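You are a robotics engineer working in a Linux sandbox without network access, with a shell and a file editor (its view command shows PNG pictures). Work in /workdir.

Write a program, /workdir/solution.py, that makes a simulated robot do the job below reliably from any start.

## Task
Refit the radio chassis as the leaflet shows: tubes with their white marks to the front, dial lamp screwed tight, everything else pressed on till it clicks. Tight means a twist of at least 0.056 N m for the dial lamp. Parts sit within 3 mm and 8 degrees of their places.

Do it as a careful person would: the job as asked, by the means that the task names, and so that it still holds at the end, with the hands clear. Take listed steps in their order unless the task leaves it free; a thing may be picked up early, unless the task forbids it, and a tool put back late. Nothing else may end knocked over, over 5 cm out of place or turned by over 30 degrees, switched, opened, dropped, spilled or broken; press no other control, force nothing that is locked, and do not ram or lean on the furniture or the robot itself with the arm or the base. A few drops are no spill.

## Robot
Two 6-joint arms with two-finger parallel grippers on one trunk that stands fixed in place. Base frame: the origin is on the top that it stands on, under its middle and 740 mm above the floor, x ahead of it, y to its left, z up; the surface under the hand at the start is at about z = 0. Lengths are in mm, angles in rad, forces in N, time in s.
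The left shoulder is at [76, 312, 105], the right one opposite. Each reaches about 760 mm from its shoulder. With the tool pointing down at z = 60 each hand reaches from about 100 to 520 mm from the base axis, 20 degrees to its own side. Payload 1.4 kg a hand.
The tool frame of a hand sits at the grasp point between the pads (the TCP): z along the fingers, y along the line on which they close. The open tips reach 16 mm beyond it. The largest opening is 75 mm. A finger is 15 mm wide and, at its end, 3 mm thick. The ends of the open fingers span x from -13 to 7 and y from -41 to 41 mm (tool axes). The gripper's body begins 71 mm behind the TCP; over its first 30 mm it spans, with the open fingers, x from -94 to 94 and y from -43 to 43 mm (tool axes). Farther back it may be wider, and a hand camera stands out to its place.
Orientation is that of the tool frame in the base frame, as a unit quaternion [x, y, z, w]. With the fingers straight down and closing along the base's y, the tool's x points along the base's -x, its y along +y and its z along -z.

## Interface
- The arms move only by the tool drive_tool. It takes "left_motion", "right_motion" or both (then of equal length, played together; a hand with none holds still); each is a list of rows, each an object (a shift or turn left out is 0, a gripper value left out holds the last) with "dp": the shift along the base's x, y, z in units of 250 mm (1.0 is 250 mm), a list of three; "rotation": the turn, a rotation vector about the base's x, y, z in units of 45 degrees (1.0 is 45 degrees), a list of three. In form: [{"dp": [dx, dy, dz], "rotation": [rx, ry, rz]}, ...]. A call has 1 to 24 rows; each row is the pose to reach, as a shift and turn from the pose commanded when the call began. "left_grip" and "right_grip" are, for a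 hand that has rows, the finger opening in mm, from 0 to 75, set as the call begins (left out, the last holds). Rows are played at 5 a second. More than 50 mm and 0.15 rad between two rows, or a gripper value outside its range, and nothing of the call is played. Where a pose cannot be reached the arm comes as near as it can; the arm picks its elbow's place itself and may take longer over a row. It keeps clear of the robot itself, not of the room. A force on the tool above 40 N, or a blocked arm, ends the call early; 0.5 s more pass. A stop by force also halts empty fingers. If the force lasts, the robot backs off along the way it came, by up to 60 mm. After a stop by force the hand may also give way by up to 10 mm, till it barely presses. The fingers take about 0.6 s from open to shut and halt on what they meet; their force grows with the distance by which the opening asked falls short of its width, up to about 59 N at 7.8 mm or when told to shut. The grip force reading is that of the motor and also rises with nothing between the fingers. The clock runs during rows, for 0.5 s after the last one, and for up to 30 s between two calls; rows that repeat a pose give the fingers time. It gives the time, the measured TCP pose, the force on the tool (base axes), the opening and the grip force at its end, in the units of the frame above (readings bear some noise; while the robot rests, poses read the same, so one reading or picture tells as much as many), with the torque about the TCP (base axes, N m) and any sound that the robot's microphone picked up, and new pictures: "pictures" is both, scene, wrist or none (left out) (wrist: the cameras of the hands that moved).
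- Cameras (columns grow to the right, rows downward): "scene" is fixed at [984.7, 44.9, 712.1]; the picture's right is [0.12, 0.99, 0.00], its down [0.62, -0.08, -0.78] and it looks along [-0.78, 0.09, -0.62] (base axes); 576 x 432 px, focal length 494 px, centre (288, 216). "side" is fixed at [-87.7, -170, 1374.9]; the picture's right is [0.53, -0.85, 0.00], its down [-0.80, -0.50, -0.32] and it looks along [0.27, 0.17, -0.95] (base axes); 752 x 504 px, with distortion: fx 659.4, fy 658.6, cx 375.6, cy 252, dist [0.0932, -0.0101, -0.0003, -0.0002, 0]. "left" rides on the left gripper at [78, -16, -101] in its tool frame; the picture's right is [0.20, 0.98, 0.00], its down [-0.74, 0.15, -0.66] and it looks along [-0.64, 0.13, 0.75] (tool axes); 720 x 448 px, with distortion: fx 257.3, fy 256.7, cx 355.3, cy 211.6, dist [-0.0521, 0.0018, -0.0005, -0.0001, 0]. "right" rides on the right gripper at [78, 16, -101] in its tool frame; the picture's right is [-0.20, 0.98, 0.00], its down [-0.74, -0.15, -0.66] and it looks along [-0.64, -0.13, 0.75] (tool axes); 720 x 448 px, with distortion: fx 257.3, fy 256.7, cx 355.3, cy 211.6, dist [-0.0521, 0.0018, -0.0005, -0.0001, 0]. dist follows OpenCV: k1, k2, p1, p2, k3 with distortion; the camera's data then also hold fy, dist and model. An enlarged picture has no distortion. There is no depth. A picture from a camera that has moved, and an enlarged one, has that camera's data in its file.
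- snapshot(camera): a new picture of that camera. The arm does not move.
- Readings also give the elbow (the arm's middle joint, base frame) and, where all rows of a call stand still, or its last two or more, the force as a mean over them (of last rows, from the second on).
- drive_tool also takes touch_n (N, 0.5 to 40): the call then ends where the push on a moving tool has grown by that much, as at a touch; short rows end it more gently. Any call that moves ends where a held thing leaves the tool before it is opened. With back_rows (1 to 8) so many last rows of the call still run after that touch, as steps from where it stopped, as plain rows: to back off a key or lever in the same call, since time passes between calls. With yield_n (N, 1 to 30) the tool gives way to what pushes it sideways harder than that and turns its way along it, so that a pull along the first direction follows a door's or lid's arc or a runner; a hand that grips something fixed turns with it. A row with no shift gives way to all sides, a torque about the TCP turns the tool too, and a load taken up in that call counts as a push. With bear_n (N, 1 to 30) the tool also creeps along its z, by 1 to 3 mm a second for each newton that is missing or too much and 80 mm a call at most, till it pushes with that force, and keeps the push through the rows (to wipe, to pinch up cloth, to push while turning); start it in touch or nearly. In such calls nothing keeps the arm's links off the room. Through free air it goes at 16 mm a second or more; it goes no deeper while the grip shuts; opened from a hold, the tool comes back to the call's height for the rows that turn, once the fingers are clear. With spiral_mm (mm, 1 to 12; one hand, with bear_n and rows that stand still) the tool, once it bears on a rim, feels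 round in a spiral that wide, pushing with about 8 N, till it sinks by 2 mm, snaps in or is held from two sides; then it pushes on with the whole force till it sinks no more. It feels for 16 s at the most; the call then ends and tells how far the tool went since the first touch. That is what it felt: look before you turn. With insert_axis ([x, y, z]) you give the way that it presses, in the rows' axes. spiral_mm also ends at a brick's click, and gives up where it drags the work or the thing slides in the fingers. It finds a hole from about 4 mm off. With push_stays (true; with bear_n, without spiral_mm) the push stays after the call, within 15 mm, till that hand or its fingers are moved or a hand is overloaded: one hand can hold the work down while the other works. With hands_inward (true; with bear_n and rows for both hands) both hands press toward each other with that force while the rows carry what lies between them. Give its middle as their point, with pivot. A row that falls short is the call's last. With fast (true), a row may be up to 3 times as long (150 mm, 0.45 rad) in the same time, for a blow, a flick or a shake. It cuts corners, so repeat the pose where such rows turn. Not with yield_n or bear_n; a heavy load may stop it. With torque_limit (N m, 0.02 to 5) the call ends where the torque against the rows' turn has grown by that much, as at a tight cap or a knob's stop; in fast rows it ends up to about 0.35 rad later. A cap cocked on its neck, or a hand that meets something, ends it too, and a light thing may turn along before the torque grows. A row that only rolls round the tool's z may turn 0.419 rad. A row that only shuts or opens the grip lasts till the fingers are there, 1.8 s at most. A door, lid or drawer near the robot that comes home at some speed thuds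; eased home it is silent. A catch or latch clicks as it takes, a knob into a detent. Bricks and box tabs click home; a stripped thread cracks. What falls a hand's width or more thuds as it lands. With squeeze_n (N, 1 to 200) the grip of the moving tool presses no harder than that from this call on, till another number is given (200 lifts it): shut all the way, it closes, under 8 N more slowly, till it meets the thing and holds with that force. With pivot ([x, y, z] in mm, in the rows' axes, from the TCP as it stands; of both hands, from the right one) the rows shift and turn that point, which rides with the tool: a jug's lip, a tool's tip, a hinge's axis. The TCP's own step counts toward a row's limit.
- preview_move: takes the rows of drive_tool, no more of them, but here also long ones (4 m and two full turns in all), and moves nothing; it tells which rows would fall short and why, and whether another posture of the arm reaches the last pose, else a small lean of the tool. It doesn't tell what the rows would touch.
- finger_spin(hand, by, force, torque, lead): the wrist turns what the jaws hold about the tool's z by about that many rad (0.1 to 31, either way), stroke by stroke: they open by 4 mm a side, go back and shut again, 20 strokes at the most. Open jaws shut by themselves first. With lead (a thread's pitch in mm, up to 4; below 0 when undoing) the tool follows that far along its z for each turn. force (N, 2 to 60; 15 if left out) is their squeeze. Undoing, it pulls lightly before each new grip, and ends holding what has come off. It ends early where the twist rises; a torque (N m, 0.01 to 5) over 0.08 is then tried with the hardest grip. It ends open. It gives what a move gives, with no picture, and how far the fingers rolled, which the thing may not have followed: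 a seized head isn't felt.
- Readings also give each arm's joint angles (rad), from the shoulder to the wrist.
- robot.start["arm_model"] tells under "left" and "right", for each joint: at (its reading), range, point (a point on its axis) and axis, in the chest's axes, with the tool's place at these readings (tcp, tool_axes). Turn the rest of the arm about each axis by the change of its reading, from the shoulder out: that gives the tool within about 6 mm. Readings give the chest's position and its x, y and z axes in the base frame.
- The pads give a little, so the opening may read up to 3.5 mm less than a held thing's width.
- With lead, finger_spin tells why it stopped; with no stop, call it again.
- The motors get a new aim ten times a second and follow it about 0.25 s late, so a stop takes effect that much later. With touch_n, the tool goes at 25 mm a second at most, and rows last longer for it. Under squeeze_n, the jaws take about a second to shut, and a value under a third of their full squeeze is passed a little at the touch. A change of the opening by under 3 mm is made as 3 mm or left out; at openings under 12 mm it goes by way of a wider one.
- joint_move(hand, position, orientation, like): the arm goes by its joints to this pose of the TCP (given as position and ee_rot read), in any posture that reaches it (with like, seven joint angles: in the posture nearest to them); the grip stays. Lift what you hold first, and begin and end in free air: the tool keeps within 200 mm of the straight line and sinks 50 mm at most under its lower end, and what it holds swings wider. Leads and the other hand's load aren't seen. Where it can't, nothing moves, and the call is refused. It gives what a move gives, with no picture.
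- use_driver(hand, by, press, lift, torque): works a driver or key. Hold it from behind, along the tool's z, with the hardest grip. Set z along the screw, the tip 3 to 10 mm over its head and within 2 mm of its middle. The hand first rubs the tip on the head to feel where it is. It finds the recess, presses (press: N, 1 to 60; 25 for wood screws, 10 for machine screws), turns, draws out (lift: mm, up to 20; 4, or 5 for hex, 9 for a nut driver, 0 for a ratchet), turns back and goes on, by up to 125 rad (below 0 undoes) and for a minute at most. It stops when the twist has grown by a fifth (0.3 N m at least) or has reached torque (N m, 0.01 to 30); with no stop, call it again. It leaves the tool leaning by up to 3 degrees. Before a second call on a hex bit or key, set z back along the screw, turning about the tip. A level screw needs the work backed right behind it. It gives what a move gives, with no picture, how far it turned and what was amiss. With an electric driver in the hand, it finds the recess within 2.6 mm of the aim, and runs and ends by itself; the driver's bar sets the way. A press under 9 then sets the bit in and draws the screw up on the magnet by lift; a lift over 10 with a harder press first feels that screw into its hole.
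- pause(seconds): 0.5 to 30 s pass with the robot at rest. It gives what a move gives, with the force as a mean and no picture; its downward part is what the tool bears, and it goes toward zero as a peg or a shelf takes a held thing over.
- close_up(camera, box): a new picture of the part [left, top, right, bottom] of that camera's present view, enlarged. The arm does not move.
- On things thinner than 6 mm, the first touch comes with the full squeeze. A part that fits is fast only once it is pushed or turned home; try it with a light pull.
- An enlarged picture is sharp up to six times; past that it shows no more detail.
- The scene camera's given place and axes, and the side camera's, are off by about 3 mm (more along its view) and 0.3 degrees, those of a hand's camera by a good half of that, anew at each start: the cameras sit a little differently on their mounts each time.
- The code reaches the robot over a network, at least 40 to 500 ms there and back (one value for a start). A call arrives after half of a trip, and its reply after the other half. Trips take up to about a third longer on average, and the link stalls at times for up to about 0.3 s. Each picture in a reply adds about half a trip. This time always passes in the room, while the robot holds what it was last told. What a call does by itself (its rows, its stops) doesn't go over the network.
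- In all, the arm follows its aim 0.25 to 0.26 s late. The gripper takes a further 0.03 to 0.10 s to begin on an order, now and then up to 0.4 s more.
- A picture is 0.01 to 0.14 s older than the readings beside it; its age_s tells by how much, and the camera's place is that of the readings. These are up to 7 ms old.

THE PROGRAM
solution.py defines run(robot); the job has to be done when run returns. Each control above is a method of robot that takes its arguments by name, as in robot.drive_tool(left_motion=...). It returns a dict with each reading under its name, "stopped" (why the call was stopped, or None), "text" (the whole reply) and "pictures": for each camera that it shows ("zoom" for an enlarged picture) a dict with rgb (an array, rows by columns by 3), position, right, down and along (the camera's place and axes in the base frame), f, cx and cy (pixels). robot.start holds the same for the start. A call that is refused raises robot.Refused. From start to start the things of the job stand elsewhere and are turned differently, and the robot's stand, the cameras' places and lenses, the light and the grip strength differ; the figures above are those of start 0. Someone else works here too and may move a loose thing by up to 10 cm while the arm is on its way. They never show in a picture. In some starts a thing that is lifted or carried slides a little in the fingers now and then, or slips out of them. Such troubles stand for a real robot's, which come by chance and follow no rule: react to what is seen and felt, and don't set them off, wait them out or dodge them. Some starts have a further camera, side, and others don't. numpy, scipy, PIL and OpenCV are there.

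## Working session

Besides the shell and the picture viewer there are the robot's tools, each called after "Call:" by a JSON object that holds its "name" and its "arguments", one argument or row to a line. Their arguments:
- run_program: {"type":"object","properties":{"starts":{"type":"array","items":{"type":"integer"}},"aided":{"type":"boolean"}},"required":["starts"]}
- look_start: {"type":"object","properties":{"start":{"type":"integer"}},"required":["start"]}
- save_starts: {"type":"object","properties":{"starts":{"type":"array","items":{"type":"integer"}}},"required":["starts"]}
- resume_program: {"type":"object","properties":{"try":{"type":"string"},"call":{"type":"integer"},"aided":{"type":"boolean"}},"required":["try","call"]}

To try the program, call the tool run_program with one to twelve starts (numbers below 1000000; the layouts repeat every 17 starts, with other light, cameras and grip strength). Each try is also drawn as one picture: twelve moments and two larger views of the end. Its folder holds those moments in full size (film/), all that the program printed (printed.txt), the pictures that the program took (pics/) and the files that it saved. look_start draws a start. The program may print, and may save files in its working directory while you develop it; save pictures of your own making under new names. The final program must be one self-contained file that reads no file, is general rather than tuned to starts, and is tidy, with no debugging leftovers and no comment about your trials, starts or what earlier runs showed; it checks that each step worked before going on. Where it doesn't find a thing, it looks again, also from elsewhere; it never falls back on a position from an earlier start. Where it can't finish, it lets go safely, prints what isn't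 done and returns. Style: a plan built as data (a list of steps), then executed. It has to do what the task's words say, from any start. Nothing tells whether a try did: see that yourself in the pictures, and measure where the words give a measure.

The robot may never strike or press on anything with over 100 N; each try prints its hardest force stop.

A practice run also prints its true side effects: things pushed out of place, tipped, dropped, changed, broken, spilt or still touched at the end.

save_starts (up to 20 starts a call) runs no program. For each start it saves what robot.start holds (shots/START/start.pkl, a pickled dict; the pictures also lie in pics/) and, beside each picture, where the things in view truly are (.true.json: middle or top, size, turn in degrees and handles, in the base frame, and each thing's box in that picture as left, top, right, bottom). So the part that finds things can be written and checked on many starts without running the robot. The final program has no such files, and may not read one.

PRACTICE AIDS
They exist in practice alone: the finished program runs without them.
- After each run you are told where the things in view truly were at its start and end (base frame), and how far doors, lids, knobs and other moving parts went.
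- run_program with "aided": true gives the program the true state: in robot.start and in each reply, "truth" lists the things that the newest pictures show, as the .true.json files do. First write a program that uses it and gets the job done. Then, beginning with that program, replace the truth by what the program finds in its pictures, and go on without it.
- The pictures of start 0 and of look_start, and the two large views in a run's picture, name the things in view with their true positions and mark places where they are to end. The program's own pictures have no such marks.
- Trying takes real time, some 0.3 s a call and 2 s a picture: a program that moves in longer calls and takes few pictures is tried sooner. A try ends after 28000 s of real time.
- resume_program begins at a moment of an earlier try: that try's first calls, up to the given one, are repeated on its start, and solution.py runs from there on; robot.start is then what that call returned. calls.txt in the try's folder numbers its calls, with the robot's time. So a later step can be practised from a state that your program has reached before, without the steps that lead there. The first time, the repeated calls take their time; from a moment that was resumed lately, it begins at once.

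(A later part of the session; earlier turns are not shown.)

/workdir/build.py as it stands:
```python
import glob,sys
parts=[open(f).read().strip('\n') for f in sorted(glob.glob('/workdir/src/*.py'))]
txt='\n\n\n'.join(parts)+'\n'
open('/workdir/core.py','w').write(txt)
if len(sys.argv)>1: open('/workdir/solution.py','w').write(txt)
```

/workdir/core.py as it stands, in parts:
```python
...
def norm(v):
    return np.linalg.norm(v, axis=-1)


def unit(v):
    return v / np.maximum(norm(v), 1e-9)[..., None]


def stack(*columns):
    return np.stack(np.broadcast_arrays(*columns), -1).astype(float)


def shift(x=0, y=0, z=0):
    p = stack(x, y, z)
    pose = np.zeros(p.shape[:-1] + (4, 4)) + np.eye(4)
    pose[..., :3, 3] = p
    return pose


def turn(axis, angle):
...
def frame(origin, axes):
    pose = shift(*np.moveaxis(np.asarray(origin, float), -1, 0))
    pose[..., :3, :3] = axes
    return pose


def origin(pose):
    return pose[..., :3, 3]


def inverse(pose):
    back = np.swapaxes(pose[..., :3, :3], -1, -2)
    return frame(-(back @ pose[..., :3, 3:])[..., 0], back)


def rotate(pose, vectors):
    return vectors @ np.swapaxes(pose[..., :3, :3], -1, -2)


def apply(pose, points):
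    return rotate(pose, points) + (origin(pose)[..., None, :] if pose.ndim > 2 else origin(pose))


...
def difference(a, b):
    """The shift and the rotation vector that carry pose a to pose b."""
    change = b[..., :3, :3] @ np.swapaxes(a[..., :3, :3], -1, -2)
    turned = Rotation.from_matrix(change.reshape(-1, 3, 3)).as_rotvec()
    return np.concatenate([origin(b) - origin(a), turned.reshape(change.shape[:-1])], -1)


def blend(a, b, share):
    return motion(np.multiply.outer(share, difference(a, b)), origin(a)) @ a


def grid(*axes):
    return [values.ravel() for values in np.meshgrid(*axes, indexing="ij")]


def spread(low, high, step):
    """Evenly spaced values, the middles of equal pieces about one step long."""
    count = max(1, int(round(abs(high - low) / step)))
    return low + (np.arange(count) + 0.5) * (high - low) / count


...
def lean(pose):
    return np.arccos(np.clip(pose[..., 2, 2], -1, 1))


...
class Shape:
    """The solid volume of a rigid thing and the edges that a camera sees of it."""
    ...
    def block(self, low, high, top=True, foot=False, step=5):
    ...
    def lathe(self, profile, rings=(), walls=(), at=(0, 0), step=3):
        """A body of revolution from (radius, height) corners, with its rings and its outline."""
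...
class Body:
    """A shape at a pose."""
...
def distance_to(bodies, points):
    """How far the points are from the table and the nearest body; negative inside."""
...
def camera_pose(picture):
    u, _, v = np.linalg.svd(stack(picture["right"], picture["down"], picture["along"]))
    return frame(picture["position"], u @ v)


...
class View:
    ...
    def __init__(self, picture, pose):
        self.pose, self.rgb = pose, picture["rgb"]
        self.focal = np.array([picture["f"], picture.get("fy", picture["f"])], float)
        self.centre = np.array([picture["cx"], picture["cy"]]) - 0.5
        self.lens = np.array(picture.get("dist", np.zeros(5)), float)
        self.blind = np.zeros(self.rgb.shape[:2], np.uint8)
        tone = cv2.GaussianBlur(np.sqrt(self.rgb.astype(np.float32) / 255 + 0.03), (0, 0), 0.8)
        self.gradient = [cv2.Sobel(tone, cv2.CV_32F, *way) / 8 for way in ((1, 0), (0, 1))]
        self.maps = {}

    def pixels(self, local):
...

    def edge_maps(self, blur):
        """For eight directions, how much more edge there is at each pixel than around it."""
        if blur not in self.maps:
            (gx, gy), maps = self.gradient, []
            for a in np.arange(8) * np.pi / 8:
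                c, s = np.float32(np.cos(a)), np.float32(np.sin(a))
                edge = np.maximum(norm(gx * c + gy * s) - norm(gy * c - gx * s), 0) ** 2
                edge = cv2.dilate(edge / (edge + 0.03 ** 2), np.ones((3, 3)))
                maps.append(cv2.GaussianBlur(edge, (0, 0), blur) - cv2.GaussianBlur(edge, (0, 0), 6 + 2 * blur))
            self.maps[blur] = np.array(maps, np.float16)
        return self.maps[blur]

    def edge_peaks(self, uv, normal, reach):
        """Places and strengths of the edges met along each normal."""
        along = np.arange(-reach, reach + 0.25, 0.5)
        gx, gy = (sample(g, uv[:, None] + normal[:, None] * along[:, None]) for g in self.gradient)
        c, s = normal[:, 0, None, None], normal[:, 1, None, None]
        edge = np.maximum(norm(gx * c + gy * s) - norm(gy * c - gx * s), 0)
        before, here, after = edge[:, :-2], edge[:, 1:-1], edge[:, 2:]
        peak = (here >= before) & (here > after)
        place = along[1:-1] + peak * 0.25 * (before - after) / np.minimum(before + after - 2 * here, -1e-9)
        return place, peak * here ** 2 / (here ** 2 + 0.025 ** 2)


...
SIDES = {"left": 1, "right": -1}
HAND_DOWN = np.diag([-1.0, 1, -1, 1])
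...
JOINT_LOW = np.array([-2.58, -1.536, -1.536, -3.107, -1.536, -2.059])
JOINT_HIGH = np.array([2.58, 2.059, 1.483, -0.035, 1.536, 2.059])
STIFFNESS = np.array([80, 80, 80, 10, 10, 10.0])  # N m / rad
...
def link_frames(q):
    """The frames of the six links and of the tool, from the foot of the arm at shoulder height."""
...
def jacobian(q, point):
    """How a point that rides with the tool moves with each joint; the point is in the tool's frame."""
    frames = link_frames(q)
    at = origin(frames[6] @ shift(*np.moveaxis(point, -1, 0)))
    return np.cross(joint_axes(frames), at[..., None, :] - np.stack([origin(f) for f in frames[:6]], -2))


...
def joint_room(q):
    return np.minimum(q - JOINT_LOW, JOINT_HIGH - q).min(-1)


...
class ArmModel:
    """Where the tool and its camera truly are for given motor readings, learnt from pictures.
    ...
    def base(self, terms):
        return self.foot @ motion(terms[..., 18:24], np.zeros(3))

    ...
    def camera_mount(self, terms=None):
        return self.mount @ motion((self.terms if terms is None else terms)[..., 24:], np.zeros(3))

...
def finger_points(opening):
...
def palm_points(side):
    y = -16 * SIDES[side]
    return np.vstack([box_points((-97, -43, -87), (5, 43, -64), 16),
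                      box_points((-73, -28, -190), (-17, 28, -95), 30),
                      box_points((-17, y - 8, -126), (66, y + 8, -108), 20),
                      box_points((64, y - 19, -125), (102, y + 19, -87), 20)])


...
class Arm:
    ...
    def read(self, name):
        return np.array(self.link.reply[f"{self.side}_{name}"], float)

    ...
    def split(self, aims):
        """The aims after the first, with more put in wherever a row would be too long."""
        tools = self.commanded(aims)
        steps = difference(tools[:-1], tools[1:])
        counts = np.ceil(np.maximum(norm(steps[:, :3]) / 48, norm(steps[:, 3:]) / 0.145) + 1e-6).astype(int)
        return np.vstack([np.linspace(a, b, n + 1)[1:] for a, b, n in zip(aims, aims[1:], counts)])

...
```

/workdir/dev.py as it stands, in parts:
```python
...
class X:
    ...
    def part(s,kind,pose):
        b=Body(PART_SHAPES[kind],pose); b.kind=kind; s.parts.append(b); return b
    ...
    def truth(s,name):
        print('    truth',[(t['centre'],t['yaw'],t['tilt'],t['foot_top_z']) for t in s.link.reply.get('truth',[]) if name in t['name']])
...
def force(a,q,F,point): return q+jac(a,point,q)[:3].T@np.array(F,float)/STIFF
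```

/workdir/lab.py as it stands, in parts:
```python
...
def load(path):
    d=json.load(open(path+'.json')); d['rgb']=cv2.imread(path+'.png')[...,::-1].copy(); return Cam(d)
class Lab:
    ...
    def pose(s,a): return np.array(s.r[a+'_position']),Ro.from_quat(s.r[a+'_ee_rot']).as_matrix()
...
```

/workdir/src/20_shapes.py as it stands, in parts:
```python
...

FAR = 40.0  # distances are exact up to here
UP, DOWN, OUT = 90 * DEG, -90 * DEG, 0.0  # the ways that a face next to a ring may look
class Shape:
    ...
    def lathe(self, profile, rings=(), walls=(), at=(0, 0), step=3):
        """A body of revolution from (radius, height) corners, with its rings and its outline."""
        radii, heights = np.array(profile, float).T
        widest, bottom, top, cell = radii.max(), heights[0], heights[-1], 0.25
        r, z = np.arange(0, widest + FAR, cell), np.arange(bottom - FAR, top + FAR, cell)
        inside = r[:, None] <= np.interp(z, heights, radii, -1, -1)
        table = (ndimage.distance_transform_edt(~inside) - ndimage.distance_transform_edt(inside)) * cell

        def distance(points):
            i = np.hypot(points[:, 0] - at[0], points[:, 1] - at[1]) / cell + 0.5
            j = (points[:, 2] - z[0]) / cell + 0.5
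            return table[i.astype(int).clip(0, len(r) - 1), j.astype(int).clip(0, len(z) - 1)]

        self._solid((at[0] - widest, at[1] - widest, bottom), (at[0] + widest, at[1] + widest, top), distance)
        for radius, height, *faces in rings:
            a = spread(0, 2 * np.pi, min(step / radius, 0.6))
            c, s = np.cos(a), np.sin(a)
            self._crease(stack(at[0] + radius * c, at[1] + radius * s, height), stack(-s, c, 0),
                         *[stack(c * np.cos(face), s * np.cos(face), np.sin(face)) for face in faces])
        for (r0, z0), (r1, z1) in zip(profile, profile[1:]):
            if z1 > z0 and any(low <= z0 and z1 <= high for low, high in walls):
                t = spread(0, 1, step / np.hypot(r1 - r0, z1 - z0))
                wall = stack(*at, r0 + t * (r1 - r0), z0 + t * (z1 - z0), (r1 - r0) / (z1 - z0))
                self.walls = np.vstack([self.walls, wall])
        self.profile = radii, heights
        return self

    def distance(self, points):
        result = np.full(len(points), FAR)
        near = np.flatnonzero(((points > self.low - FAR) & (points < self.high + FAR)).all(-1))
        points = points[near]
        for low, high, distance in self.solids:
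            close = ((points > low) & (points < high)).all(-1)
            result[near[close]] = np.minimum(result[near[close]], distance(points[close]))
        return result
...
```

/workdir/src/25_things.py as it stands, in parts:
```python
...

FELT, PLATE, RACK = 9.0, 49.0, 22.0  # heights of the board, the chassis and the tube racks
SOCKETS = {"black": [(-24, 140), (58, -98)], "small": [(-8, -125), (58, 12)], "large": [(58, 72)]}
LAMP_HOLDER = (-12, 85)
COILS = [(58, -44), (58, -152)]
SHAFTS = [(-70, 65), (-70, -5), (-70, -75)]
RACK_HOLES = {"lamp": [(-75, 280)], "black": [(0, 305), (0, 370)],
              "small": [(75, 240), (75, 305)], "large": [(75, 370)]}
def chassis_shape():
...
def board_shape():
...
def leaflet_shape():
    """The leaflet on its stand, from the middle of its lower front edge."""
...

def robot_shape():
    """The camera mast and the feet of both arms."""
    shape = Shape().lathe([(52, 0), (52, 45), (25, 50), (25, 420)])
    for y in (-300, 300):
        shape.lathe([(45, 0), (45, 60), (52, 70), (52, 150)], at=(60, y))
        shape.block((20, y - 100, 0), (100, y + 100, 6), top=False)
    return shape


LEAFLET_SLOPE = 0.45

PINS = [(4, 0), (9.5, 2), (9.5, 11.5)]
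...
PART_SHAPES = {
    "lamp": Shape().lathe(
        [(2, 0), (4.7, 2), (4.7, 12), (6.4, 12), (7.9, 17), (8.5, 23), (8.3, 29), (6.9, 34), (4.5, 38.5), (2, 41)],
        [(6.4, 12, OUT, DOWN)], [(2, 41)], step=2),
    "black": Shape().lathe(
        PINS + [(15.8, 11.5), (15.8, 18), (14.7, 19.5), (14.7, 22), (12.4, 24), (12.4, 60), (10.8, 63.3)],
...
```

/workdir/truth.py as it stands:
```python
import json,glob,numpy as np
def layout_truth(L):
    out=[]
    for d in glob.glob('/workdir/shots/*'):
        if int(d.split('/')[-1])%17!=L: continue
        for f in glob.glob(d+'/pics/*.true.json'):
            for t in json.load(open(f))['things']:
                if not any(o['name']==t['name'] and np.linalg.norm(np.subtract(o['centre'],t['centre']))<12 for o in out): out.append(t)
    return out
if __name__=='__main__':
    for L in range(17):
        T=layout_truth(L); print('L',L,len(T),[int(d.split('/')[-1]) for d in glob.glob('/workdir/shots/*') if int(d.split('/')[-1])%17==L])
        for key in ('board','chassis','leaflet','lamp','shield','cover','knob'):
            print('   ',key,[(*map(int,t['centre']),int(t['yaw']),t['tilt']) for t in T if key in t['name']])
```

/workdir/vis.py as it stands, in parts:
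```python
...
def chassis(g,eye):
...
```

```bash
cd /workdir
python3 - <<'EOF'
import re
p='/workdir/src/20_shapes.py'; s=open(p).read()
s=s.replace("FAR = 40.0","FAR = 60.0")
s=s.replace("""        table = (ndimage.distance_transform_edt(~inside) - ndimage.distance_transform_edt(inside)) * cell
""","""        table = np.float32(ndimage.distance_transform_edt(~inside) - ndimage.distance_transform_edt(inside)) * cell
""")
s=s.replace("""        self.profile = radii, heights
        return self
""","""        self.profile = radii, heights
        return self

    def skin(self, step):
        \"\"\"Points on the side of a body of revolution.\"\"\"
        radii, heights = self.profile
        z, a = grid(np.linspace(0, heights[-1], 2 + int(heights[-1] / step)), spread(0, 2 * np.pi, step / radii.max()))
        r = np.interp(z, heights, radii)
        return stack(r * np.cos(a), r * np.sin(a), z)
""")
open(p,'w').write(s)
EOF
grep -n "heard\|stopped" runs/011_start13/printed.txt | head; python3 - <<'EOF'
import pickle,sys
sys.path.insert(0,'/workdir')
L=pickle.load(open('/workdir/runs/011_start13/log.pkl','rb'))['log']
seen=set()
for e in L:
    t=[l for l in e['text'].split('\n') if l.strip() and not any(l.startswith(k) for k in('left_','right_','chest','clock'))]
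    k=str(t)[:60]
    if k not in seen: seen.add(k); print(e['n'],e['control'],t)
print(L[-1]['state'].keys())
EOF
```

```text
1 drive_tool ["left joints allow a turn about the tool's z of: [2.094, -2.094]"]
3 snapshot ['taken']
6 drive_tool ["left joints allow a turn about the tool's z of: [1.222, -2.967]"]
8 drive_tool ["left joints allow a turn about the tool's z of: [2.967, -1.396]"]
10 drive_tool ["left joints allow a turn about the tool's z of: [1.745, -2.443]"]
24 drive_tool ["left joints allow a turn about the tool's z of: [2.443, -1.745]"]
38 close_up ['3.60 times; it has an f, cx and cy of its own']
112 drive_tool ["left joints allow a turn about the tool's z of: [2.618, -1.571]"]
124 drive_tool ["left joints allow a turn about the tool's z of: [2.793, -1.396]"]
dict_keys(['stopped', 'clock', 'left_position', 'left_ee_rot', 'left_ft_force', 'left_ft_torque', 'left_grip_width', 'left_gripper_force', 'left_joint angles', 'left_elbow', 'right_position', 'right_ee_rot', 'right_ft_force', 'right_ft_torque', 'right_grip_width', 'right_gripper_force', 'right_joint angles', 'right_elbow', 'chest position', 'chest axes', 'truth', "left joints allow a turn about the tool's z of", 'left_mean force', 'right_mean force', 'taken', 'heard', '3.60 times; it has an f, cx and cy of its own'])
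```

```bash
cd /workdir && cat > src/00_head.py <<'EOF'
"""Refit the radio chassis: dial lamp, five tubes, two coil covers, two shields, three knobs.

Lengths are in mm, angles in rad, forces in N.  Poses are 4 x 4 matrices in the base frame.
"""
from collections import namedtuple
from copy import copy
from functools import lru_cache

import cv2
import numpy as np
from scipy import ndimage
from scipy.spatial.transform import Rotation

DEG = np.pi / 180
EOF
python3 - <<'EOF'
p='/workdir/src/30_vision.py'; s=open(p).read()
s=s.replace("""        tone = cv2.GaussianBlur(np.sqrt(self.rgb.astype(np.float32) / 255 + 0.03), (0, 0), 0.8)
        self.gradient = [cv2.Sobel(tone, cv2.CV_32F, *way) / 8 for way in ((1, 0), (0, 1))]
        self.maps = {}
""","""
    def moved(self, pose):
        view = copy(self)
        view.pose = pose
        return view

    @lru_cache(3)
    def gradient(self):
        tone = cv2.GaussianBlur(np.sqrt(self.rgb.astype(np.float32) / 255 + 0.03), (0, 0), 0.8)
        return [cv2.Sobel(tone, cv2.CV_32F, *way) / 8 for way in ((1, 0), (0, 1))]
""")
old=s[s.index("    def edge_maps(self, blur):"):s.index("    def edge_peaks")]
new='''    @lru_cache(4)
    def edge_maps(self, blur):
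        """For eight directions, how much more edge there is at each pixel than around it."""
        (gx, gy), maps = self.gradient(), []
        for a in np.arange(8) * np.pi / 8:
            c, s = np.float32(np.cos(a)), np.float32(np.sin(a))
            along, across = (np.einsum("ijk,ijk->ij", g, g) ** 0.5 for g in (gx * c + gy * s, gy * c - gx * s))
            edge = np.maximum(along - across, 0) ** 2
            edge = cv2.dilate(edge / (edge + 0.03 ** 2), np.ones((3, 3)))
            maps.append(cv2.GaussianBlur(edge, (0, 0), blur) - cv2.GaussianBlur(edge, (0, 0), 6 + 2 * blur))
        return np.array(maps, np.float16)

'''
s=s.replace(old,new).replace("for g in self.gradient)","for g in self.gradient())")
open(p,'w').write(s)

p='/workdir/src/25_things.py'; s=open(p).read()
old=s[s.index("def robot_shape():"):s.index("PINS = ")]
new='''def robot_shape(side):
    """What an arm has to keep clear of: the camera mast, its own foot and the other arm at rest."""
    own, other = (60, 300 * side), (60, -300 * side)
    shape = Shape().lathe([(52, 0), (52, 45), (25, 50), (25, 420)])
    shape.lathe([(45, 0), (45, 60), (52, 70), (52, 150)], at=own).lathe([(60, 0), (60, 420)], at=other)
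    for x, y in (own, other):
        shape.block((x - 40, y - 100, 0), (x + 40, y + 100, 6), top=False)
    return shape


'''
s=s.replace(old,new).replace("FELT, PLATE, RACK =","LEAFLET_SLOPE = 0.45\nFELT, PLATE, RACK =")
s+='''
# holds: the height on the part's axis that is gripped, how far beyond the TCP it lies, the width there.
# A part meets what it goes over with its lower end at the height entry, its guide at rim, and ends at seat.
Kind = namedtuple("Kind", "name holds entry rim seat keyed")
KINDS = {
    "lamp": Kind("dial lamp", [(25, 6, 17), (25, 11, 17)], 67, 67, 55, False),
    "black": Kind("black tube", [(48, 0, 25), (54, 4, 25)], 60.5, 60.5, 49, True),
    "small": Kind("small glass tube", [(54, 0, 29), (62, 2, 29)], 60.5, 60.5, 49, True),
    "large": Kind("large glass tube", [(70, 0, 46), (97, 8, 29)], 60.5, 60.5, 49, True),
    "cover": Kind("coil cover", [(42, 4, 35), (50, 6, 35)], 99, 56, 49, False),
    "shield": Kind("tube shield", [(58, 3, 39.5), (72, 5, 39.5)], 132, 60, 49, False),
    "knob": Kind("knob", [(12, 6, 26.5), (12, 10, 26.5)], 74, 74, 62, False),
}
'''
open(p,'w').write(s)
EOF
cat > src/50_motion.py <<'EOF'
# ---------------------------------------------------------------- moving an arm

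FAST, BRISK, SLOW = 1.0, 0.4, 0.12  # shares of the longest row
ROW_SHIFT, ROW_TURN = 40.0, 0.115
LEAD = np.array([(-0.42, -1.3, -1.3, -0.7, -0.6, -0.5), (0.42, 1.05, 0.95, 0.8, 0.6, 0.5)]) * DEG


class Setback(Exception):
    """A move did not go as planned; the step starts again from what is seen."""


class Link:
    """The robot and its latest readings."""

    def __init__(self, robot):
        self.robot, self.readings = robot, robot.start

    def call(self, control, **arguments):
        reply = getattr(self.robot, control)(**arguments)
        self.readings = {**self.readings, **reply}
        return reply


def deflection(q, point, force):
    """How far beyond q the soft joints must aim to press with this force at a point of the tool's frame."""
    return jacobian(q, point) @ np.asarray(force, float) / (1000 * STIFFNESS)


class Arm:
    def __init__(self, link, side):
        self.link, self.side = link, side
        self.aim = self.q
        foot = shift(60, 300 * SIDES[side], 105)
        camera = camera_pose(link.readings["pictures"][side])
        self.model = ArmModel(side, inverse(foot @ link_frames(self.q)[6]) @ camera)
        self.lead = LEAD.copy()  # by how much each joint must aim ahead, backwards and forwards, to move
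        self.trim = np.eye(4)  # what the last picture showed to be left of the model's error
        self.palm = palm_points(side)
        self.robot = Body(robot_shape(SIDES[side]), np.eye(4))
        self.load, self.grasp = None, None  # the held part, and the tool's pose in its frame

    def read(self, name):
        return np.array(self.link.readings[f"{self.side}_{name}"], float)

    @property
    def q(self):
        q = self.read("joint angles")[[0, 1, 3, 4, 5, 6]] - np.array([0, 0, 1, 1, 1, 0]) * np.pi / 2
        return q * (-1, 1, 1, 1, -1, -1) if self.side == "left" else q

    @property
    def opening(self):
        return float(self.read("grip_width"))

    @property
    def strain(self):
        return STIFFNESS * (self.q - self.aim)

    @property
    def tool(self):
        return self.trim @ self.model.tool(self.q, self.strain)

    @property
    def tip(self):
        """The lower end of the held part, in the tool's frame."""
        return origin(inverse(self.grasp))

    def solve(self, tool):
        return self.model.joints(inverse(self.trim) @ tool)

    def joints(self, tool):
        return self.model.joints(inverse(self.trim) @ tool, self.strain)[0]

    def clearance(self, q, bodies, opening, grasp=None):
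        """How far the hand, the forearm and the load stay from the bodies, beyond what each needs."""
        tools, joints = self.trim @ self.model.tool(q), [origin(f) for f in link_frames(q)[2:5]]
        pieces = [(apply(tools, finger_points(opening)), 1.5), (apply(tools, self.palm), 5)]
        if grasp is not None:
            pieces.append((apply(tools @ inverse(grasp), self.load.shape.skin(12)), 0))
        shares = np.array([(0.5, 0.5, 0), (0.25, 0.75, 0), (0, 1, 0), (0, 0.5, 0.5), (0, 0, 1)])
        pieces.append((apply(self.model.base(self.model.terms), shares @ np.stack(joints, -2)), 42))
        return np.min([distance_to([*bodies, self.robot], points).min(-1) - need for points, need in pieces], 0)

    def commanded(self, q):
        return self.model.foot @ link_frames(q)[6]

    def play(self, aims, grip=None, **options):
        """Send joint aims as rows of the tool's pose."""
        aims = np.clip(aims, JOINT_LOW + 0.005, JOINT_HIGH - 0.005)
        aims = self.split(np.vstack([self.aim, aims]))
        for first in range(0, len(aims), 24):
            batch = aims[first:first + 24]
            steps = difference(self.commanded(self.aim), self.commanded(batch))
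            arguments = {f"{self.side}_motion": [
                {"dp": (step[:3] / 250).tolist(), "rotation": (step[3:] / (45 * DEG)).tolist()} for step in steps]}
            if grip is not None:
                arguments[f"{self.side}_grip"] = float(grip)
            reply = self.link.call("drive_tool", **arguments, **options)
            self.aim = self.q if reply["stopped"] else batch[-1]
            if self.load:
                self.load.pose = self.tool @ inverse(self.grasp)
            if reply["stopped"]:
                raise Setback(reply["stopped"])
        return reply

    def split(self, aims):
        """The aims after the first, with more put in wherever a row would be too long."""
        tools = self.commanded(aims)
        steps = difference(tools[:-1], tools[1:])
        counts = np.ceil(np.maximum(norm(steps[:, :3]) / 47, norm(steps[:, 3:]) / 0.14) + 1e-6).astype(int)
        return np.vstack([np.linspace(a, b, n + 1)[1:] for a, b, n in zip(aims, aims[1:], counts)])

    def paced(self, path, pace):
        """Points of a dense joint path, one for each row, starting and ending gently."""
        tools = self.commanded(path)
        steps = difference(tools[:-1], tools[1:])
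        cost = np.maximum(norm(steps[:, :3]) / ROW_SHIFT, norm(steps[:, 3:]) / ROW_TURN) / pace
        done = np.r_[0, np.cumsum(cost + 1e-9)]
        ramp = np.ones(int(np.ceil(done[-1] + (1 if pace > BRISK else 0))))
        ramp[[0, -1]] = 0.5 if pace > BRISK else 1
        marks = np.cumsum(ramp) / ramp.sum() * done[-1]
        return stack(*[np.interp(marks, done, column) for column in path.T])

    def leading(self, q, way):
        """The aim at which the joints come to q when they move this way."""
        return q + self.lead.mean(0) + way * (self.lead[1] - self.lead[0]) / 2

    def follow(self, legs, pace, **options):
        """Move along dense joint paths, aiming ahead of them by what friction takes."""
        rows = np.vstack([self.paced(leg, pace) for leg in legs])
        way = np.clip(np.diff(np.vstack([legs[0][:1], rows]), axis=0) / (0.03 * DEG), -1, 1)
        aims = self.leading(rows, way)
        return self.play(np.vstack([aims, aims[-1]]), **options)

    def line(self, tool, pace=BRISK, **options):
        return self.follow([self.joints(blend(self.tool, tool, np.linspace(0, 1, 20)))], pace, **options)

    def rise(self, height, pace=BRISK):
        self.line(shift(z=height) @ self.tool, pace)

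    def grip(self, opening, rows=1, **options):
        return self.play(np.array([self.aim] * rows), grip=opening, **options)

    def align(self, point, target, tolerance, tries=6):
        """Bring a point of the tool's frame over the target with the joints that have the least friction."""
        for attempt in range(tries + 1):
            miss = (target - apply(self.tool, point))[:2]
            if norm(miss) < tolerance or attempt == tries:
                return norm(miss)
            levers = jacobian(self.q, point)[:, :2] * np.array([1, 0, 0, 1, 1, 0])[:, None]
            change = np.linalg.lstsq(levers.T, miss, rcond=None)[0]
            change *= np.abs(change) * norm(levers) > 0.2
            self.play(np.array([self.leading(self.q + change, np.sign(change))] * 2))

    def sink(self, point, height):
        """Lower a point of the tool's frame to this height with the shoulder alone."""
        way = np.array([0, 1, 0, 0, 0, 0])
        change = way * (height - apply(self.tool, point)[2]) / jacobian(self.q, point)[1, 2]
        return self.ease(self.leading(self.q + change, way))

    def press(self, tool, force):
        """Aim for this pose and bear on the held part's lower end with this force."""
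        q = self.joints(tool)
        return self.ease(q + self.lead.mean(0) + deflection(q, self.tip, force))

    def relax(self):
        return self.ease(self.leading(self.q, 0))

    def ease(self, aim):
        return self.play(np.vstack([np.linspace(self.aim, aim, 4)[1:], aim, aim]))
EOF
cat > src/60_world.py <<'EOF'
# ---------------------------------------------------------------- what is known of the table


class Part(Body):
    def __init__(self, kind, pose):
        super().__init__(PART_SHAPES[kind], pose)
        self.kind, self.spec = kind, KINDS[kind]
        self.fitted = False
        self.views = []  # recent pictures of it where it is now

    @property
    def middle(self):
        return apply(self.pose, np.array([0, 0, self.shape.high[2] / 2]))


class World:
    def __init__(self, board, chassis, leaflet):
        self.board, self.chassis = Body(board_shape(), board), Body(chassis_shape(), chassis)
        self.leaflet = Body(leaflet_shape(), leaflet)
        self.parts = []

    @property
    def fixtures(self):
        return [self.board, self.chassis, self.leaflet]

    def bodies(self, without=None):
        return self.fixtures + [part for part in self.parts if part is not without]

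    def floor(self, x, y):
        """The height of the table or of the fixture on it."""
        points = stack(x, y, 110)
        for _ in range(12):
            points[..., 2] -= distance_to(self.fixtures, points)
        return points[..., 2]

    def free_spots(self, part, radius, step):
        """Points of the table or the felt with a level and empty circle around them."""
        x, y = grid(np.arange(110, 500, step), np.arange(-480, 600, step))
        a = spread(0, 2 * np.pi, 0.8)
        around = self.floor(x[:, None] + radius * np.cos(a), y[:, None] + radius * np.sin(a))
        spots = stack(x, y, around.mean(1))
        above = distance_to(self.bodies(part), spots + (0, 0, radius + 5))
        level = (np.ptp(around, axis=1) < 1) & (spots[:, 2] < FELT + 1) & (above > radius + 4)
        return spots[level]

    def upright_rests(self, part):
        if part.kind in RACK_HOLES:
            holes = [self.board.pose @ shift(*at, 12) for at in RACK_HOLES[part.kind]]
            others = [other for other in self.parts if other is not part]
            return [hole for hole in holes if distance_to(others, origin(hole) + (0, 0, 25)) > 15]
        return list(shift(*self.free_spots(part, 30, 60).T))

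    def lying_rests(self, part):
        radius, length = part.shape.high[[0, 2]]
        spots = self.free_spots(part, 52, 45)
        spots = spots[np.argsort(norm(spots - (280, 0.6 * part.middle[1], 0)))][:24:3]
        return [shift(*spot + (0, 0, radius)) @ turn("z", yaw) @ turn("y", 90 * DEG) @ shift(z=-length / 2)
                for spot in spots for yaw in spread(0, 2 * np.pi, 45 * DEG)]
EOF
cat > src/65_plan.py <<'EOF'
# ---------------------------------------------------------------- choosing grasps and paths

PITCHES = np.arange(-140, 141, 10) * DEG  # between the tool and the part's axis; above 0 the camera sees its side
SPINS = np.arange(24) * 15 * DEG
FINGER_GAP = 5  # least room between an open finger and the part
CARRY_COST = 4.0
HARDEST_PUSH = 30

Carry = namedtuple("Carry", "arm hold grasp goal final cost")


@lru_cache(None)
def grasps(kind):
    """The tool's poses in a part's frame, by hold, pitch and spin."""
    height, depth, _ = np.array(KINDS[kind].holds).T[:, :, None, None]
    return turn("z", SPINS) @ shift(z=height) @ turn("y", -PITCHES[:, None]) @ HAND_DOWN @ shift(z=-depth)


def lift_of(part, pose, seating=False):
    """How far above its pose a part, or the open hand around it, starts and ends a journey."""
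    if seating:
        return part.spec.entry - part.spec.seat + 20
    return 35 if lean(pose) < 45 * DEG else 40


def grasp_costs(arm, part, pose, bodies, seating=False):
    """How awkward each grasp of a part at this pose is for the arm; infinite where it cannot be used."""
    tools = pose @ grasps(part.kind)
    q, room = arm.model.joints(tools)
    room = np.minimum(room, arm.model.joints(shift(z=lift_of(part, pose, seating)) @ tools)[1])
    cost = 0.5 * (1 + tools[..., 2, 2]) + np.where(tools[..., 2, 2] < -0.3, 0, np.inf)
    if seating:
        pushing = q + deflection(q, origin(inverse(grasps(part.kind))), (0, 0, -HARDEST_PUSH))
        room = np.minimum(room, joint_room(pushing) + 0.04)
        pitch = PITCHES[:, None]
        if part.kind == "lamp":
            cost += np.where(pitch == 0, 0, np.inf)
        else:
            cost += ((pitch - 15 * DEG) / (25 * DEG)) ** 2
    cost += np.where(room > 0.04, (np.maximum(0.25 - room, 0) / 0.2) ** 2, np.inf)
    for hold, (_, _, width) in enumerate(part.spec.holds):
        usable = np.isfinite(cost[hold])
        if usable.any():
            gap = arm.clearance(q[hold][usable], bodies, width + 2 * FINGER_GAP)
            cost[hold][usable] += 0.2 * hold + np.where(gap > 0, 2 * (np.maximum(7 - gap, 0) / 7) ** 2, np.inf)
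    return cost


def plan_carry(arms, world, part, seat, avoid=()):
    """The next carry that brings the part to its seat, straight or by way of places to take it anew."""
    bodies = world.bodies(part)

    def costs(pose, seating=False):
        """By the part's turn about its own axis, then arm, hold, pitch and spin."""
        table = np.array([grasp_costs(arm, part, pose, bodies, seating) for arm in arms], np.float32)
        return np.stack([np.roll(table, -k, -1) for k in range(len(SPINS))])

    picking = costs(part.pose)[0]
    for index, arm in enumerate(arms):
        for other, tool in avoid:
            miss = difference(tool, part.pose @ grasps(part.kind))
            picking[index] += 3 * (other is arm) * (norm(miss[..., :3]) < 30) * (norm(miss[..., 3:]) < 20 * DEG)
    placing = costs(seat, True)[:1 if part.spec.keyed else None]
    onward, goals = placing.min(0), seat @ turn("z", SPINS[placing.argmin(0)])
    final = np.ones(onward.shape, bool)
    for carries, rests in enumerate([world.upright_rests, world.lying_rests, world.upright_rests], 1):
        if (picking + onward).min() < CARRY_COST * carries + 1.5:
            break
        before = onward.copy()
        for rest in rests(part):
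            table = costs(rest)
            detour = (norm(origin(rest) - part.middle) + norm(origin(rest) - origin(seat))) / 1000
            table += (table + before).min((1, 2, 3, 4), keepdims=True) + CARRY_COST + detour
            better = table.min(0) < onward
            onward[better], final[better] = table.min(0)[better], False
            goals[better] = rest @ turn("z", SPINS[table.argmin(0)[better]])
    total = picking + onward
    best = np.unravel_index(total.argmin(), total.shape)
    if not np.isfinite(total[best]):
        return None
    return Carry(arms[best[0]], part.spec.holds[best[1]], grasps(part.kind)[best[1:]], goals[best], final[best],
                 total[best])


def plan_path(arm, bodies, goal, opening):
    """Straight legs in joint space from where the arm is to the goal, as clear of everything as can be."""
    start, grasp = arm.q, arm.grasp if arm.load else None

    def ways_out(q):
        up, back = grid((30, 70, 120, 180), (0, 70))
        moves = shift(-back * np.cos(q[0]), -back * np.sin(q[0]), up)
        lifted = arm.solve(moves @ arm.trim @ arm.model.tool(q))[0]
        return [q, *lifted.clip(JOINT_LOW + 0.03, JOINT_HIGH - 0.03), np.r_[q[0], PARKED[1:5], q[5]]]

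    def dense(a, b):
        return np.linspace(a, b, 2 + int(np.abs(b - a) @ (500, 450, 400, 300, 230, 110) / 14))

    ends = np.array([start, goal])
    end_points, end_gaps = origin(arm.model.tool(ends)), arm.clearance(ends, bodies, opening, grasp)

    @lru_cache(None)
    def shortfall(i, j):
        path = dense(stops[i], stops[j])
        away = norm(origin(arm.model.tool(path))[:, None] - end_points)
        wanted = np.minimum((end_gaps - 2 + 0.25 * away).min(1), 16)
        return max(0, (wanted - arm.clearance(path, bodies, opening, grasp)).max())

    stops = ways_out(start) + ways_out(goal)
    count = len(stops) // 2
    routes = [[(a, b) for a, b in ((0, i), (i, count + j), (count + j, count)) if a != b]
              for i in range(count) for j in range(count)]
    routes.sort(key=lambda route: sum(len(dense(stops[a], stops[b])) + 3 for a, b in route))
    route = next((route for route in routes if not any(shortfall(*leg) for leg in route)), None)
    route = route or min(routes, key=lambda route: max(shortfall(*leg) for leg in route))
    if max(shortfall(*leg) for leg in route) > 12:
        raise Setback("no free path")
    return [dense(stops[a], stops[b]) for a, b in route]


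def plan_viewpoint(arm, bodies, target, distance, earlier=()):
    """Joint angles from which the hand's camera looks down on the target, from a new side if it can."""
    bearing, tilt, roll, scale = grid(spread(0, 2 * np.pi, 0.5), np.arange(0, 61, 12) * DEG,
                                      spread(0, 2 * np.pi, 0.4), (0.8, 1, 1.25))
    tools = turn("z", bearing) @ turn("y", -tilt) @ turn("z", roll - bearing) @ HAND_DOWN
    cameras = tools @ arm.model.camera_mount()
    sight = rotate(cameras, unit(np.array([[0, -0.35, 1]])))[:, 0]
    tools[:, :3, 3] = target - distance * scale[:, None] * sight - origin(cameras)
    q, room = arm.model.joints(tools)
    cost = 3 * (1 + sight[:, 2]) + np.abs(scale - 1) + 0.15 * np.abs(q - arm.q).max(1)
    for eye in earlier:
        cost += 1.5 * np.exp(-(norm(unit(target - eye) - sight) / 0.35) ** 2)
    best = np.argsort(np.where(room > 0.08, cost, np.inf))[:min(120, (room > 0.08).sum())]
    if len(best):
        rays = target - sight[best, None] * np.linspace(45, 0.8 * distance, 12)[:, None]
        free = (arm.clearance(q[best], bodies, 75) > 15) & (distance_to([*bodies, arm.robot], rays).min(1) > 3)
        if free.any():
            return q[best[free][0]], cost[best[free][0]]
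    return None, np.inf


PARKED = np.array([0.95, -0.45, 0.1, -0.25, 0, 0])  # of the left arm
EOF
cat > dev2.py <<'EOF'
"offline helpers: worlds from truth"
from core import *
import pickle,glob,time,json
from truth import layout_truth
np.set_printoptions(precision=2,suppress=True,linewidth=170)
NAMES={'lamp':'lamp','black':'black','small':'small','large':'large','cover':'cover','shield':'shield','knob':'knob'}
def kind_of(t): return next((k for k in NAMES if k in t['name']),None)
def flat_pose(t,dx=0): return shift(t['centre'][0],t['centre'][1])@turn('z',(t['yaw']+90)*DEG)@shift(dx)
def truth_pose(t,sign=1):
    k=kind_of(t); L=PART_SHAPES[k].high[2]
    if t['tilt']<8: R=turn('z',(t['yaw']+90)*DEG)
    else: R=turn('z',(t['yaw']+90*sign)*DEG)@turn('y',t['tilt']*DEG)
    return shift(*t['centre'])@R@shift(z=-L/2)
def truth_world(T,sign=1):
    g=lambda n:next((t for t in T if n in t['name']),None)
    lf=g('leaflet') or dict(centre=[610,g('board')['centre'][1]],yaw=-90)
    w=World(flat_pose(g('board')),flat_pose(g('chassis')),flat_pose(lf,-96))
    for t in T:
        if kind_of(t): w.parts.append(Part(kind_of(t),truth_pose(t,sign)))
    return w
def load_start(L):
    d=next(d for d in sorted(glob.glob('/workdir/shots/*')) if int(d.split('/')[-1])%17==L); return pickle.load(open(d+'/start.pkl','rb'))
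class FakeRobot:
    def __init__(s,st): s.start=st
STEPS=[('lamp',LAMP_HOLDER)]+[(k,at) for k in('black','small','large') for at in SOCKETS[k]]+[('cover',at) for at in COILS]+[('shield',at) for at in SOCKETS['small']]+[('knob',at) for at in SHAFTS]
def describe(c,part):
    T=part.pose@c.grasp; z=c.grasp[:3,2]; x=c.grasp[:3,0]; pitch=np.arctan2(-x[2],-z[2])/DEG
    return '%-5s h%d pitch %4.0f -> %s %s lean %.0f cost %.1f  q %s | %s'%(c.arm.side,c.hold[0],pitch,'SEAT' if c.final else 'rest',origin(c.goal).round(),lean(c.goal)/DEG,c.cost,(c.arm.solve(T)[0]/DEG).round(),(c.arm.solve(c.goal@c.grasp)[0]/DEG).round())
EOF
cat > t20.py <<'EOF'
from dev2 import *
import sys
for L in map(int,sys.argv[2:]):
    w=truth_world(layout_truth(L),int(sys.argv[1])); link=Link(FakeRobot(load_start(L))); arms=[Arm(link,s) for s in SIDES]
    print('=== L',L)
    for kind,at in STEPS:
        seat=w.chassis.pose@shift(*at,KINDS[kind].seat); t0=time.time()
        opts=[(plan_carry(arms,w,p,seat),p) for p in w.parts if p.kind==kind and not p.fitted]
        c,p=min(opts,key=lambda o:o[0].cost if o[0] else 1e9)
        for i in range(5):
            if c is None: print(kind,at,'NO PLAN',p.middle); break
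            print('%-6s'%kind,'%.1fs'%(time.time()-t0),describe(c,p)); p.pose=c.goal
            if c.final: break
            c=plan_carry(arms,w,p,seat)
        p.pose=seat; p.fitted=True
EOF
python3 build.py && python3 t20.py 1 13 0
```

```text
=== L 13
lamp   0.3s left  h25 pitch   -0 -> SEAT [340. 115.  55.] lean 0 cost 0.5  q [  2.  -2.  34. -32.   0.   2.] | [ -26.   12.    9.  -21.    0. -101.]
black  0.7s left  h48 pitch   10 -> SEAT [328. 170.  49.] lean 0 cost 0.1  q [ 17.   7.  21. -26.  10. 102.] | [-27.   6.  13. -28.   5.  32.]
black  0.3s left  h48 pitch   30 -> SEAT [410. -68.  49.] lean 0 cost 0.5  q [ 16.   5.  24. -26.  30.  97.] | [-43.  42. -37. -28.  22.  43.]
small  0.7s left  h54 pitch   20 -> SEAT [344. -95.  49.] lean 0 cost 0.1  q [ -2.  16.   8. -31.  19.  72.] | [-54.  42. -39. -24.   2.   6.]
small  0.3s left  h54 pitch   20 -> SEAT [410.  42.  49.] lean 0 cost 0.1  q [  8.  15.   9. -35.  18.  61.] | [-35.  29. -19. -27.  13.  38.]
large  0.2s left  h70 pitch   20 -> SEAT [410. 102.  49.] lean 0 cost 0.1  q [ 16.  13.   9. -42.   6.  15.] | [-31.  21. -10. -29. -10. -29.]
cover  33.3s right h50 pitch  -60 -> rest [ 410. -360.    9.] lean 0 cost 5.7  q [ -0.  27.   2. -28.  29.  92.] | [-38.  30.  20. -37. -59.  74.]
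cover  33.6s right h42 pitch   20 -> SEAT [410. -14.  49.] lean 0 cost 0.2  q [-12.  16.  10. -34. -19. -71.] | [ 38.  32. -20. -31.  -7. -20.]
cover (58, -152) NO PLAN [ 482. -262.   24.]
shield 14.8s right h72 pitch  -70 -> rest [ 410. -360.    9.] lean 0 cost 6.5  q [ 12.  23.   7. -48.  -2.  54.] | [-39.  34.  18. -29. -68.  65.]
shield 15.0s right h58 pitch   20 -> SEAT [344. -95.  49.] lean 0 cost 0.2  q [ -7.  17.   5. -26.  20.  82.] | [ 36.   8.   9. -37.   2.   6.]
shield 15.9s right h72 pitch  110 -> rest [ 151. -418.   20.] lean 90 cost 7.8  q [-31.  -2.  38. -45.   3.  18.] | [-74. -27.  57. -32.  20.  83.]
shield 16.1s right h58 pitch   50 -> SEAT [410.  42.  49.] lean 0 cost 2.7  q [-116.   12.   46.  -27.  -25.   34.] | [ 44.  14.  13. -79.  -1.  -1.]
knob   1.7s right h12 pitch   20 -> SEAT [282.  95.  62.] lean 0 cost 1.3  q [ 14.   8.  26. -32. -20. -98.] | [ 62.  34. -22. -27.  15.  46.]
knob   0.9s right h12 pitch   10 -> SEAT [282.  25.  62.] lean 0 cost 1.2  q [-21.  -1.  42. -29.  -9. -13.] | [ 55.  27. -11. -25.   4.  25.]
knob   0.5s right h12 pitch   -0 -> SEAT [282. -45.  62.] lean 0 cost 1.0  q [ 17. -28.  59. -31.   0.  33.] | [ 56.  13.   8. -22.   0. -94.]
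=== L 0
lamp (-12, 85) NO PLAN [266. 408.  17.]
black  0.6s left  h48 pitch   10 -> SEAT [295. 266.  49.] lean 0 cost 0.1  q [ 27.   4.  24. -38.   3.  15.] | [ -8.  -7.  26. -30.  -2. -11.]
black  0.3s left  h48 pitch   20 -> SEAT [394.  34.  49.] lean 0 cost 0.1  q [ 41.   7.  21. -37.  18.  62.] | [-40.  28. -15. -28. -14. -42.]
small  0.6s left  h54 pitch   20 -> SEAT [330.   3.  49.] lean 0 cost 0.1  q [ 25.  16.   8. -29.  20.  77.] | [-47.  20.  -5. -34.   8.  23.]
small  0.3s left  h54 pitch   10 -> SEAT [386. 144.  49.] lean 0 cost 0.1  q [ 11.  15.  10. -35.   4.  23.] | [-24.  20.  -5. -24.  -5. -28.]
large  0.2s left  h70 pitch   10 -> SEAT [382. 204.  49.] lean 0 cost 0.1  q [ 30.  24.  -6. -26.   7.  43.] | [-16.  14.  -1. -23.  -1.  -5.]
cover  34.5s right h50 pitch   90 -> rest [ 392. -316.   18.] lean 90 cost 7.9  q [ 29.  24.   6. -31.  -0. -36.] | [-19.  13.  23. -36.  -0.  93.]
cover  34.8s right h50 pitch   50 -> SEAT [390.  88.  49.] lean 0 cost 2.9  q [-37.  25.  24. -38. -39.  71.] | [ 39.  38. -26. -35. -46. -61.]
cover (58, -152) NO PLAN [506.  66.  18.]
shield 6.8s right h58 pitch   50 -> SEAT [330.   3.  49.] lean 0 cost 2.4  q [ 93.   1.  52. -47.  39. -80.] | [ 60.   7.  19. -60.  40.  44.]
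shield 6.4s right h58 pitch  -50 -> rest [ 290. -120.    9.] lean 0 cost 5.6  q [ 14.  -5.  47. -80.  16.  19.] | [  6.  13.  36. -38. -49.  76.]
shield 6.7s left  h58 pitch   20 -> SEAT [386. 144.  49.] lean 0 cost 0.5  q [-60.  40. -28. -30.  10.  28.] | [-25.  10.   6. -36.   6.  15.]
knob   16.5s right h12 pitch   30 -> SEAT [255. 188.  62.] lean 0 cost 2.0  q [   7.  -12.   48.  -30.  -30. -102.] | [ 72.  43. -35. -34.  18.  34.]
knob   15.3s right h12 pitch   20 -> SEAT [260. 118.  62.] lean 0 cost 1.3  q [ 21.  25.   3. -36. -19. -70.] | [ 66.  37. -27. -25.  15.  45.]
knob   17.6s right h12 pitch -120 -> rest [ 119. -169.   15.] lean 90 cost 8.5  q [  6.  10.  38. -23.   0.  -1.] | [ 28.  -2.  53. -31. -23.  46.]
knob   18.1s right h12 pitch   50 -> SEAT [264.  48.  62.] lean 0 cost 2.9  q [115.  11.  47. -27.  26. -36.] | [ 74.  14.  16. -53.  46.  60.]
```

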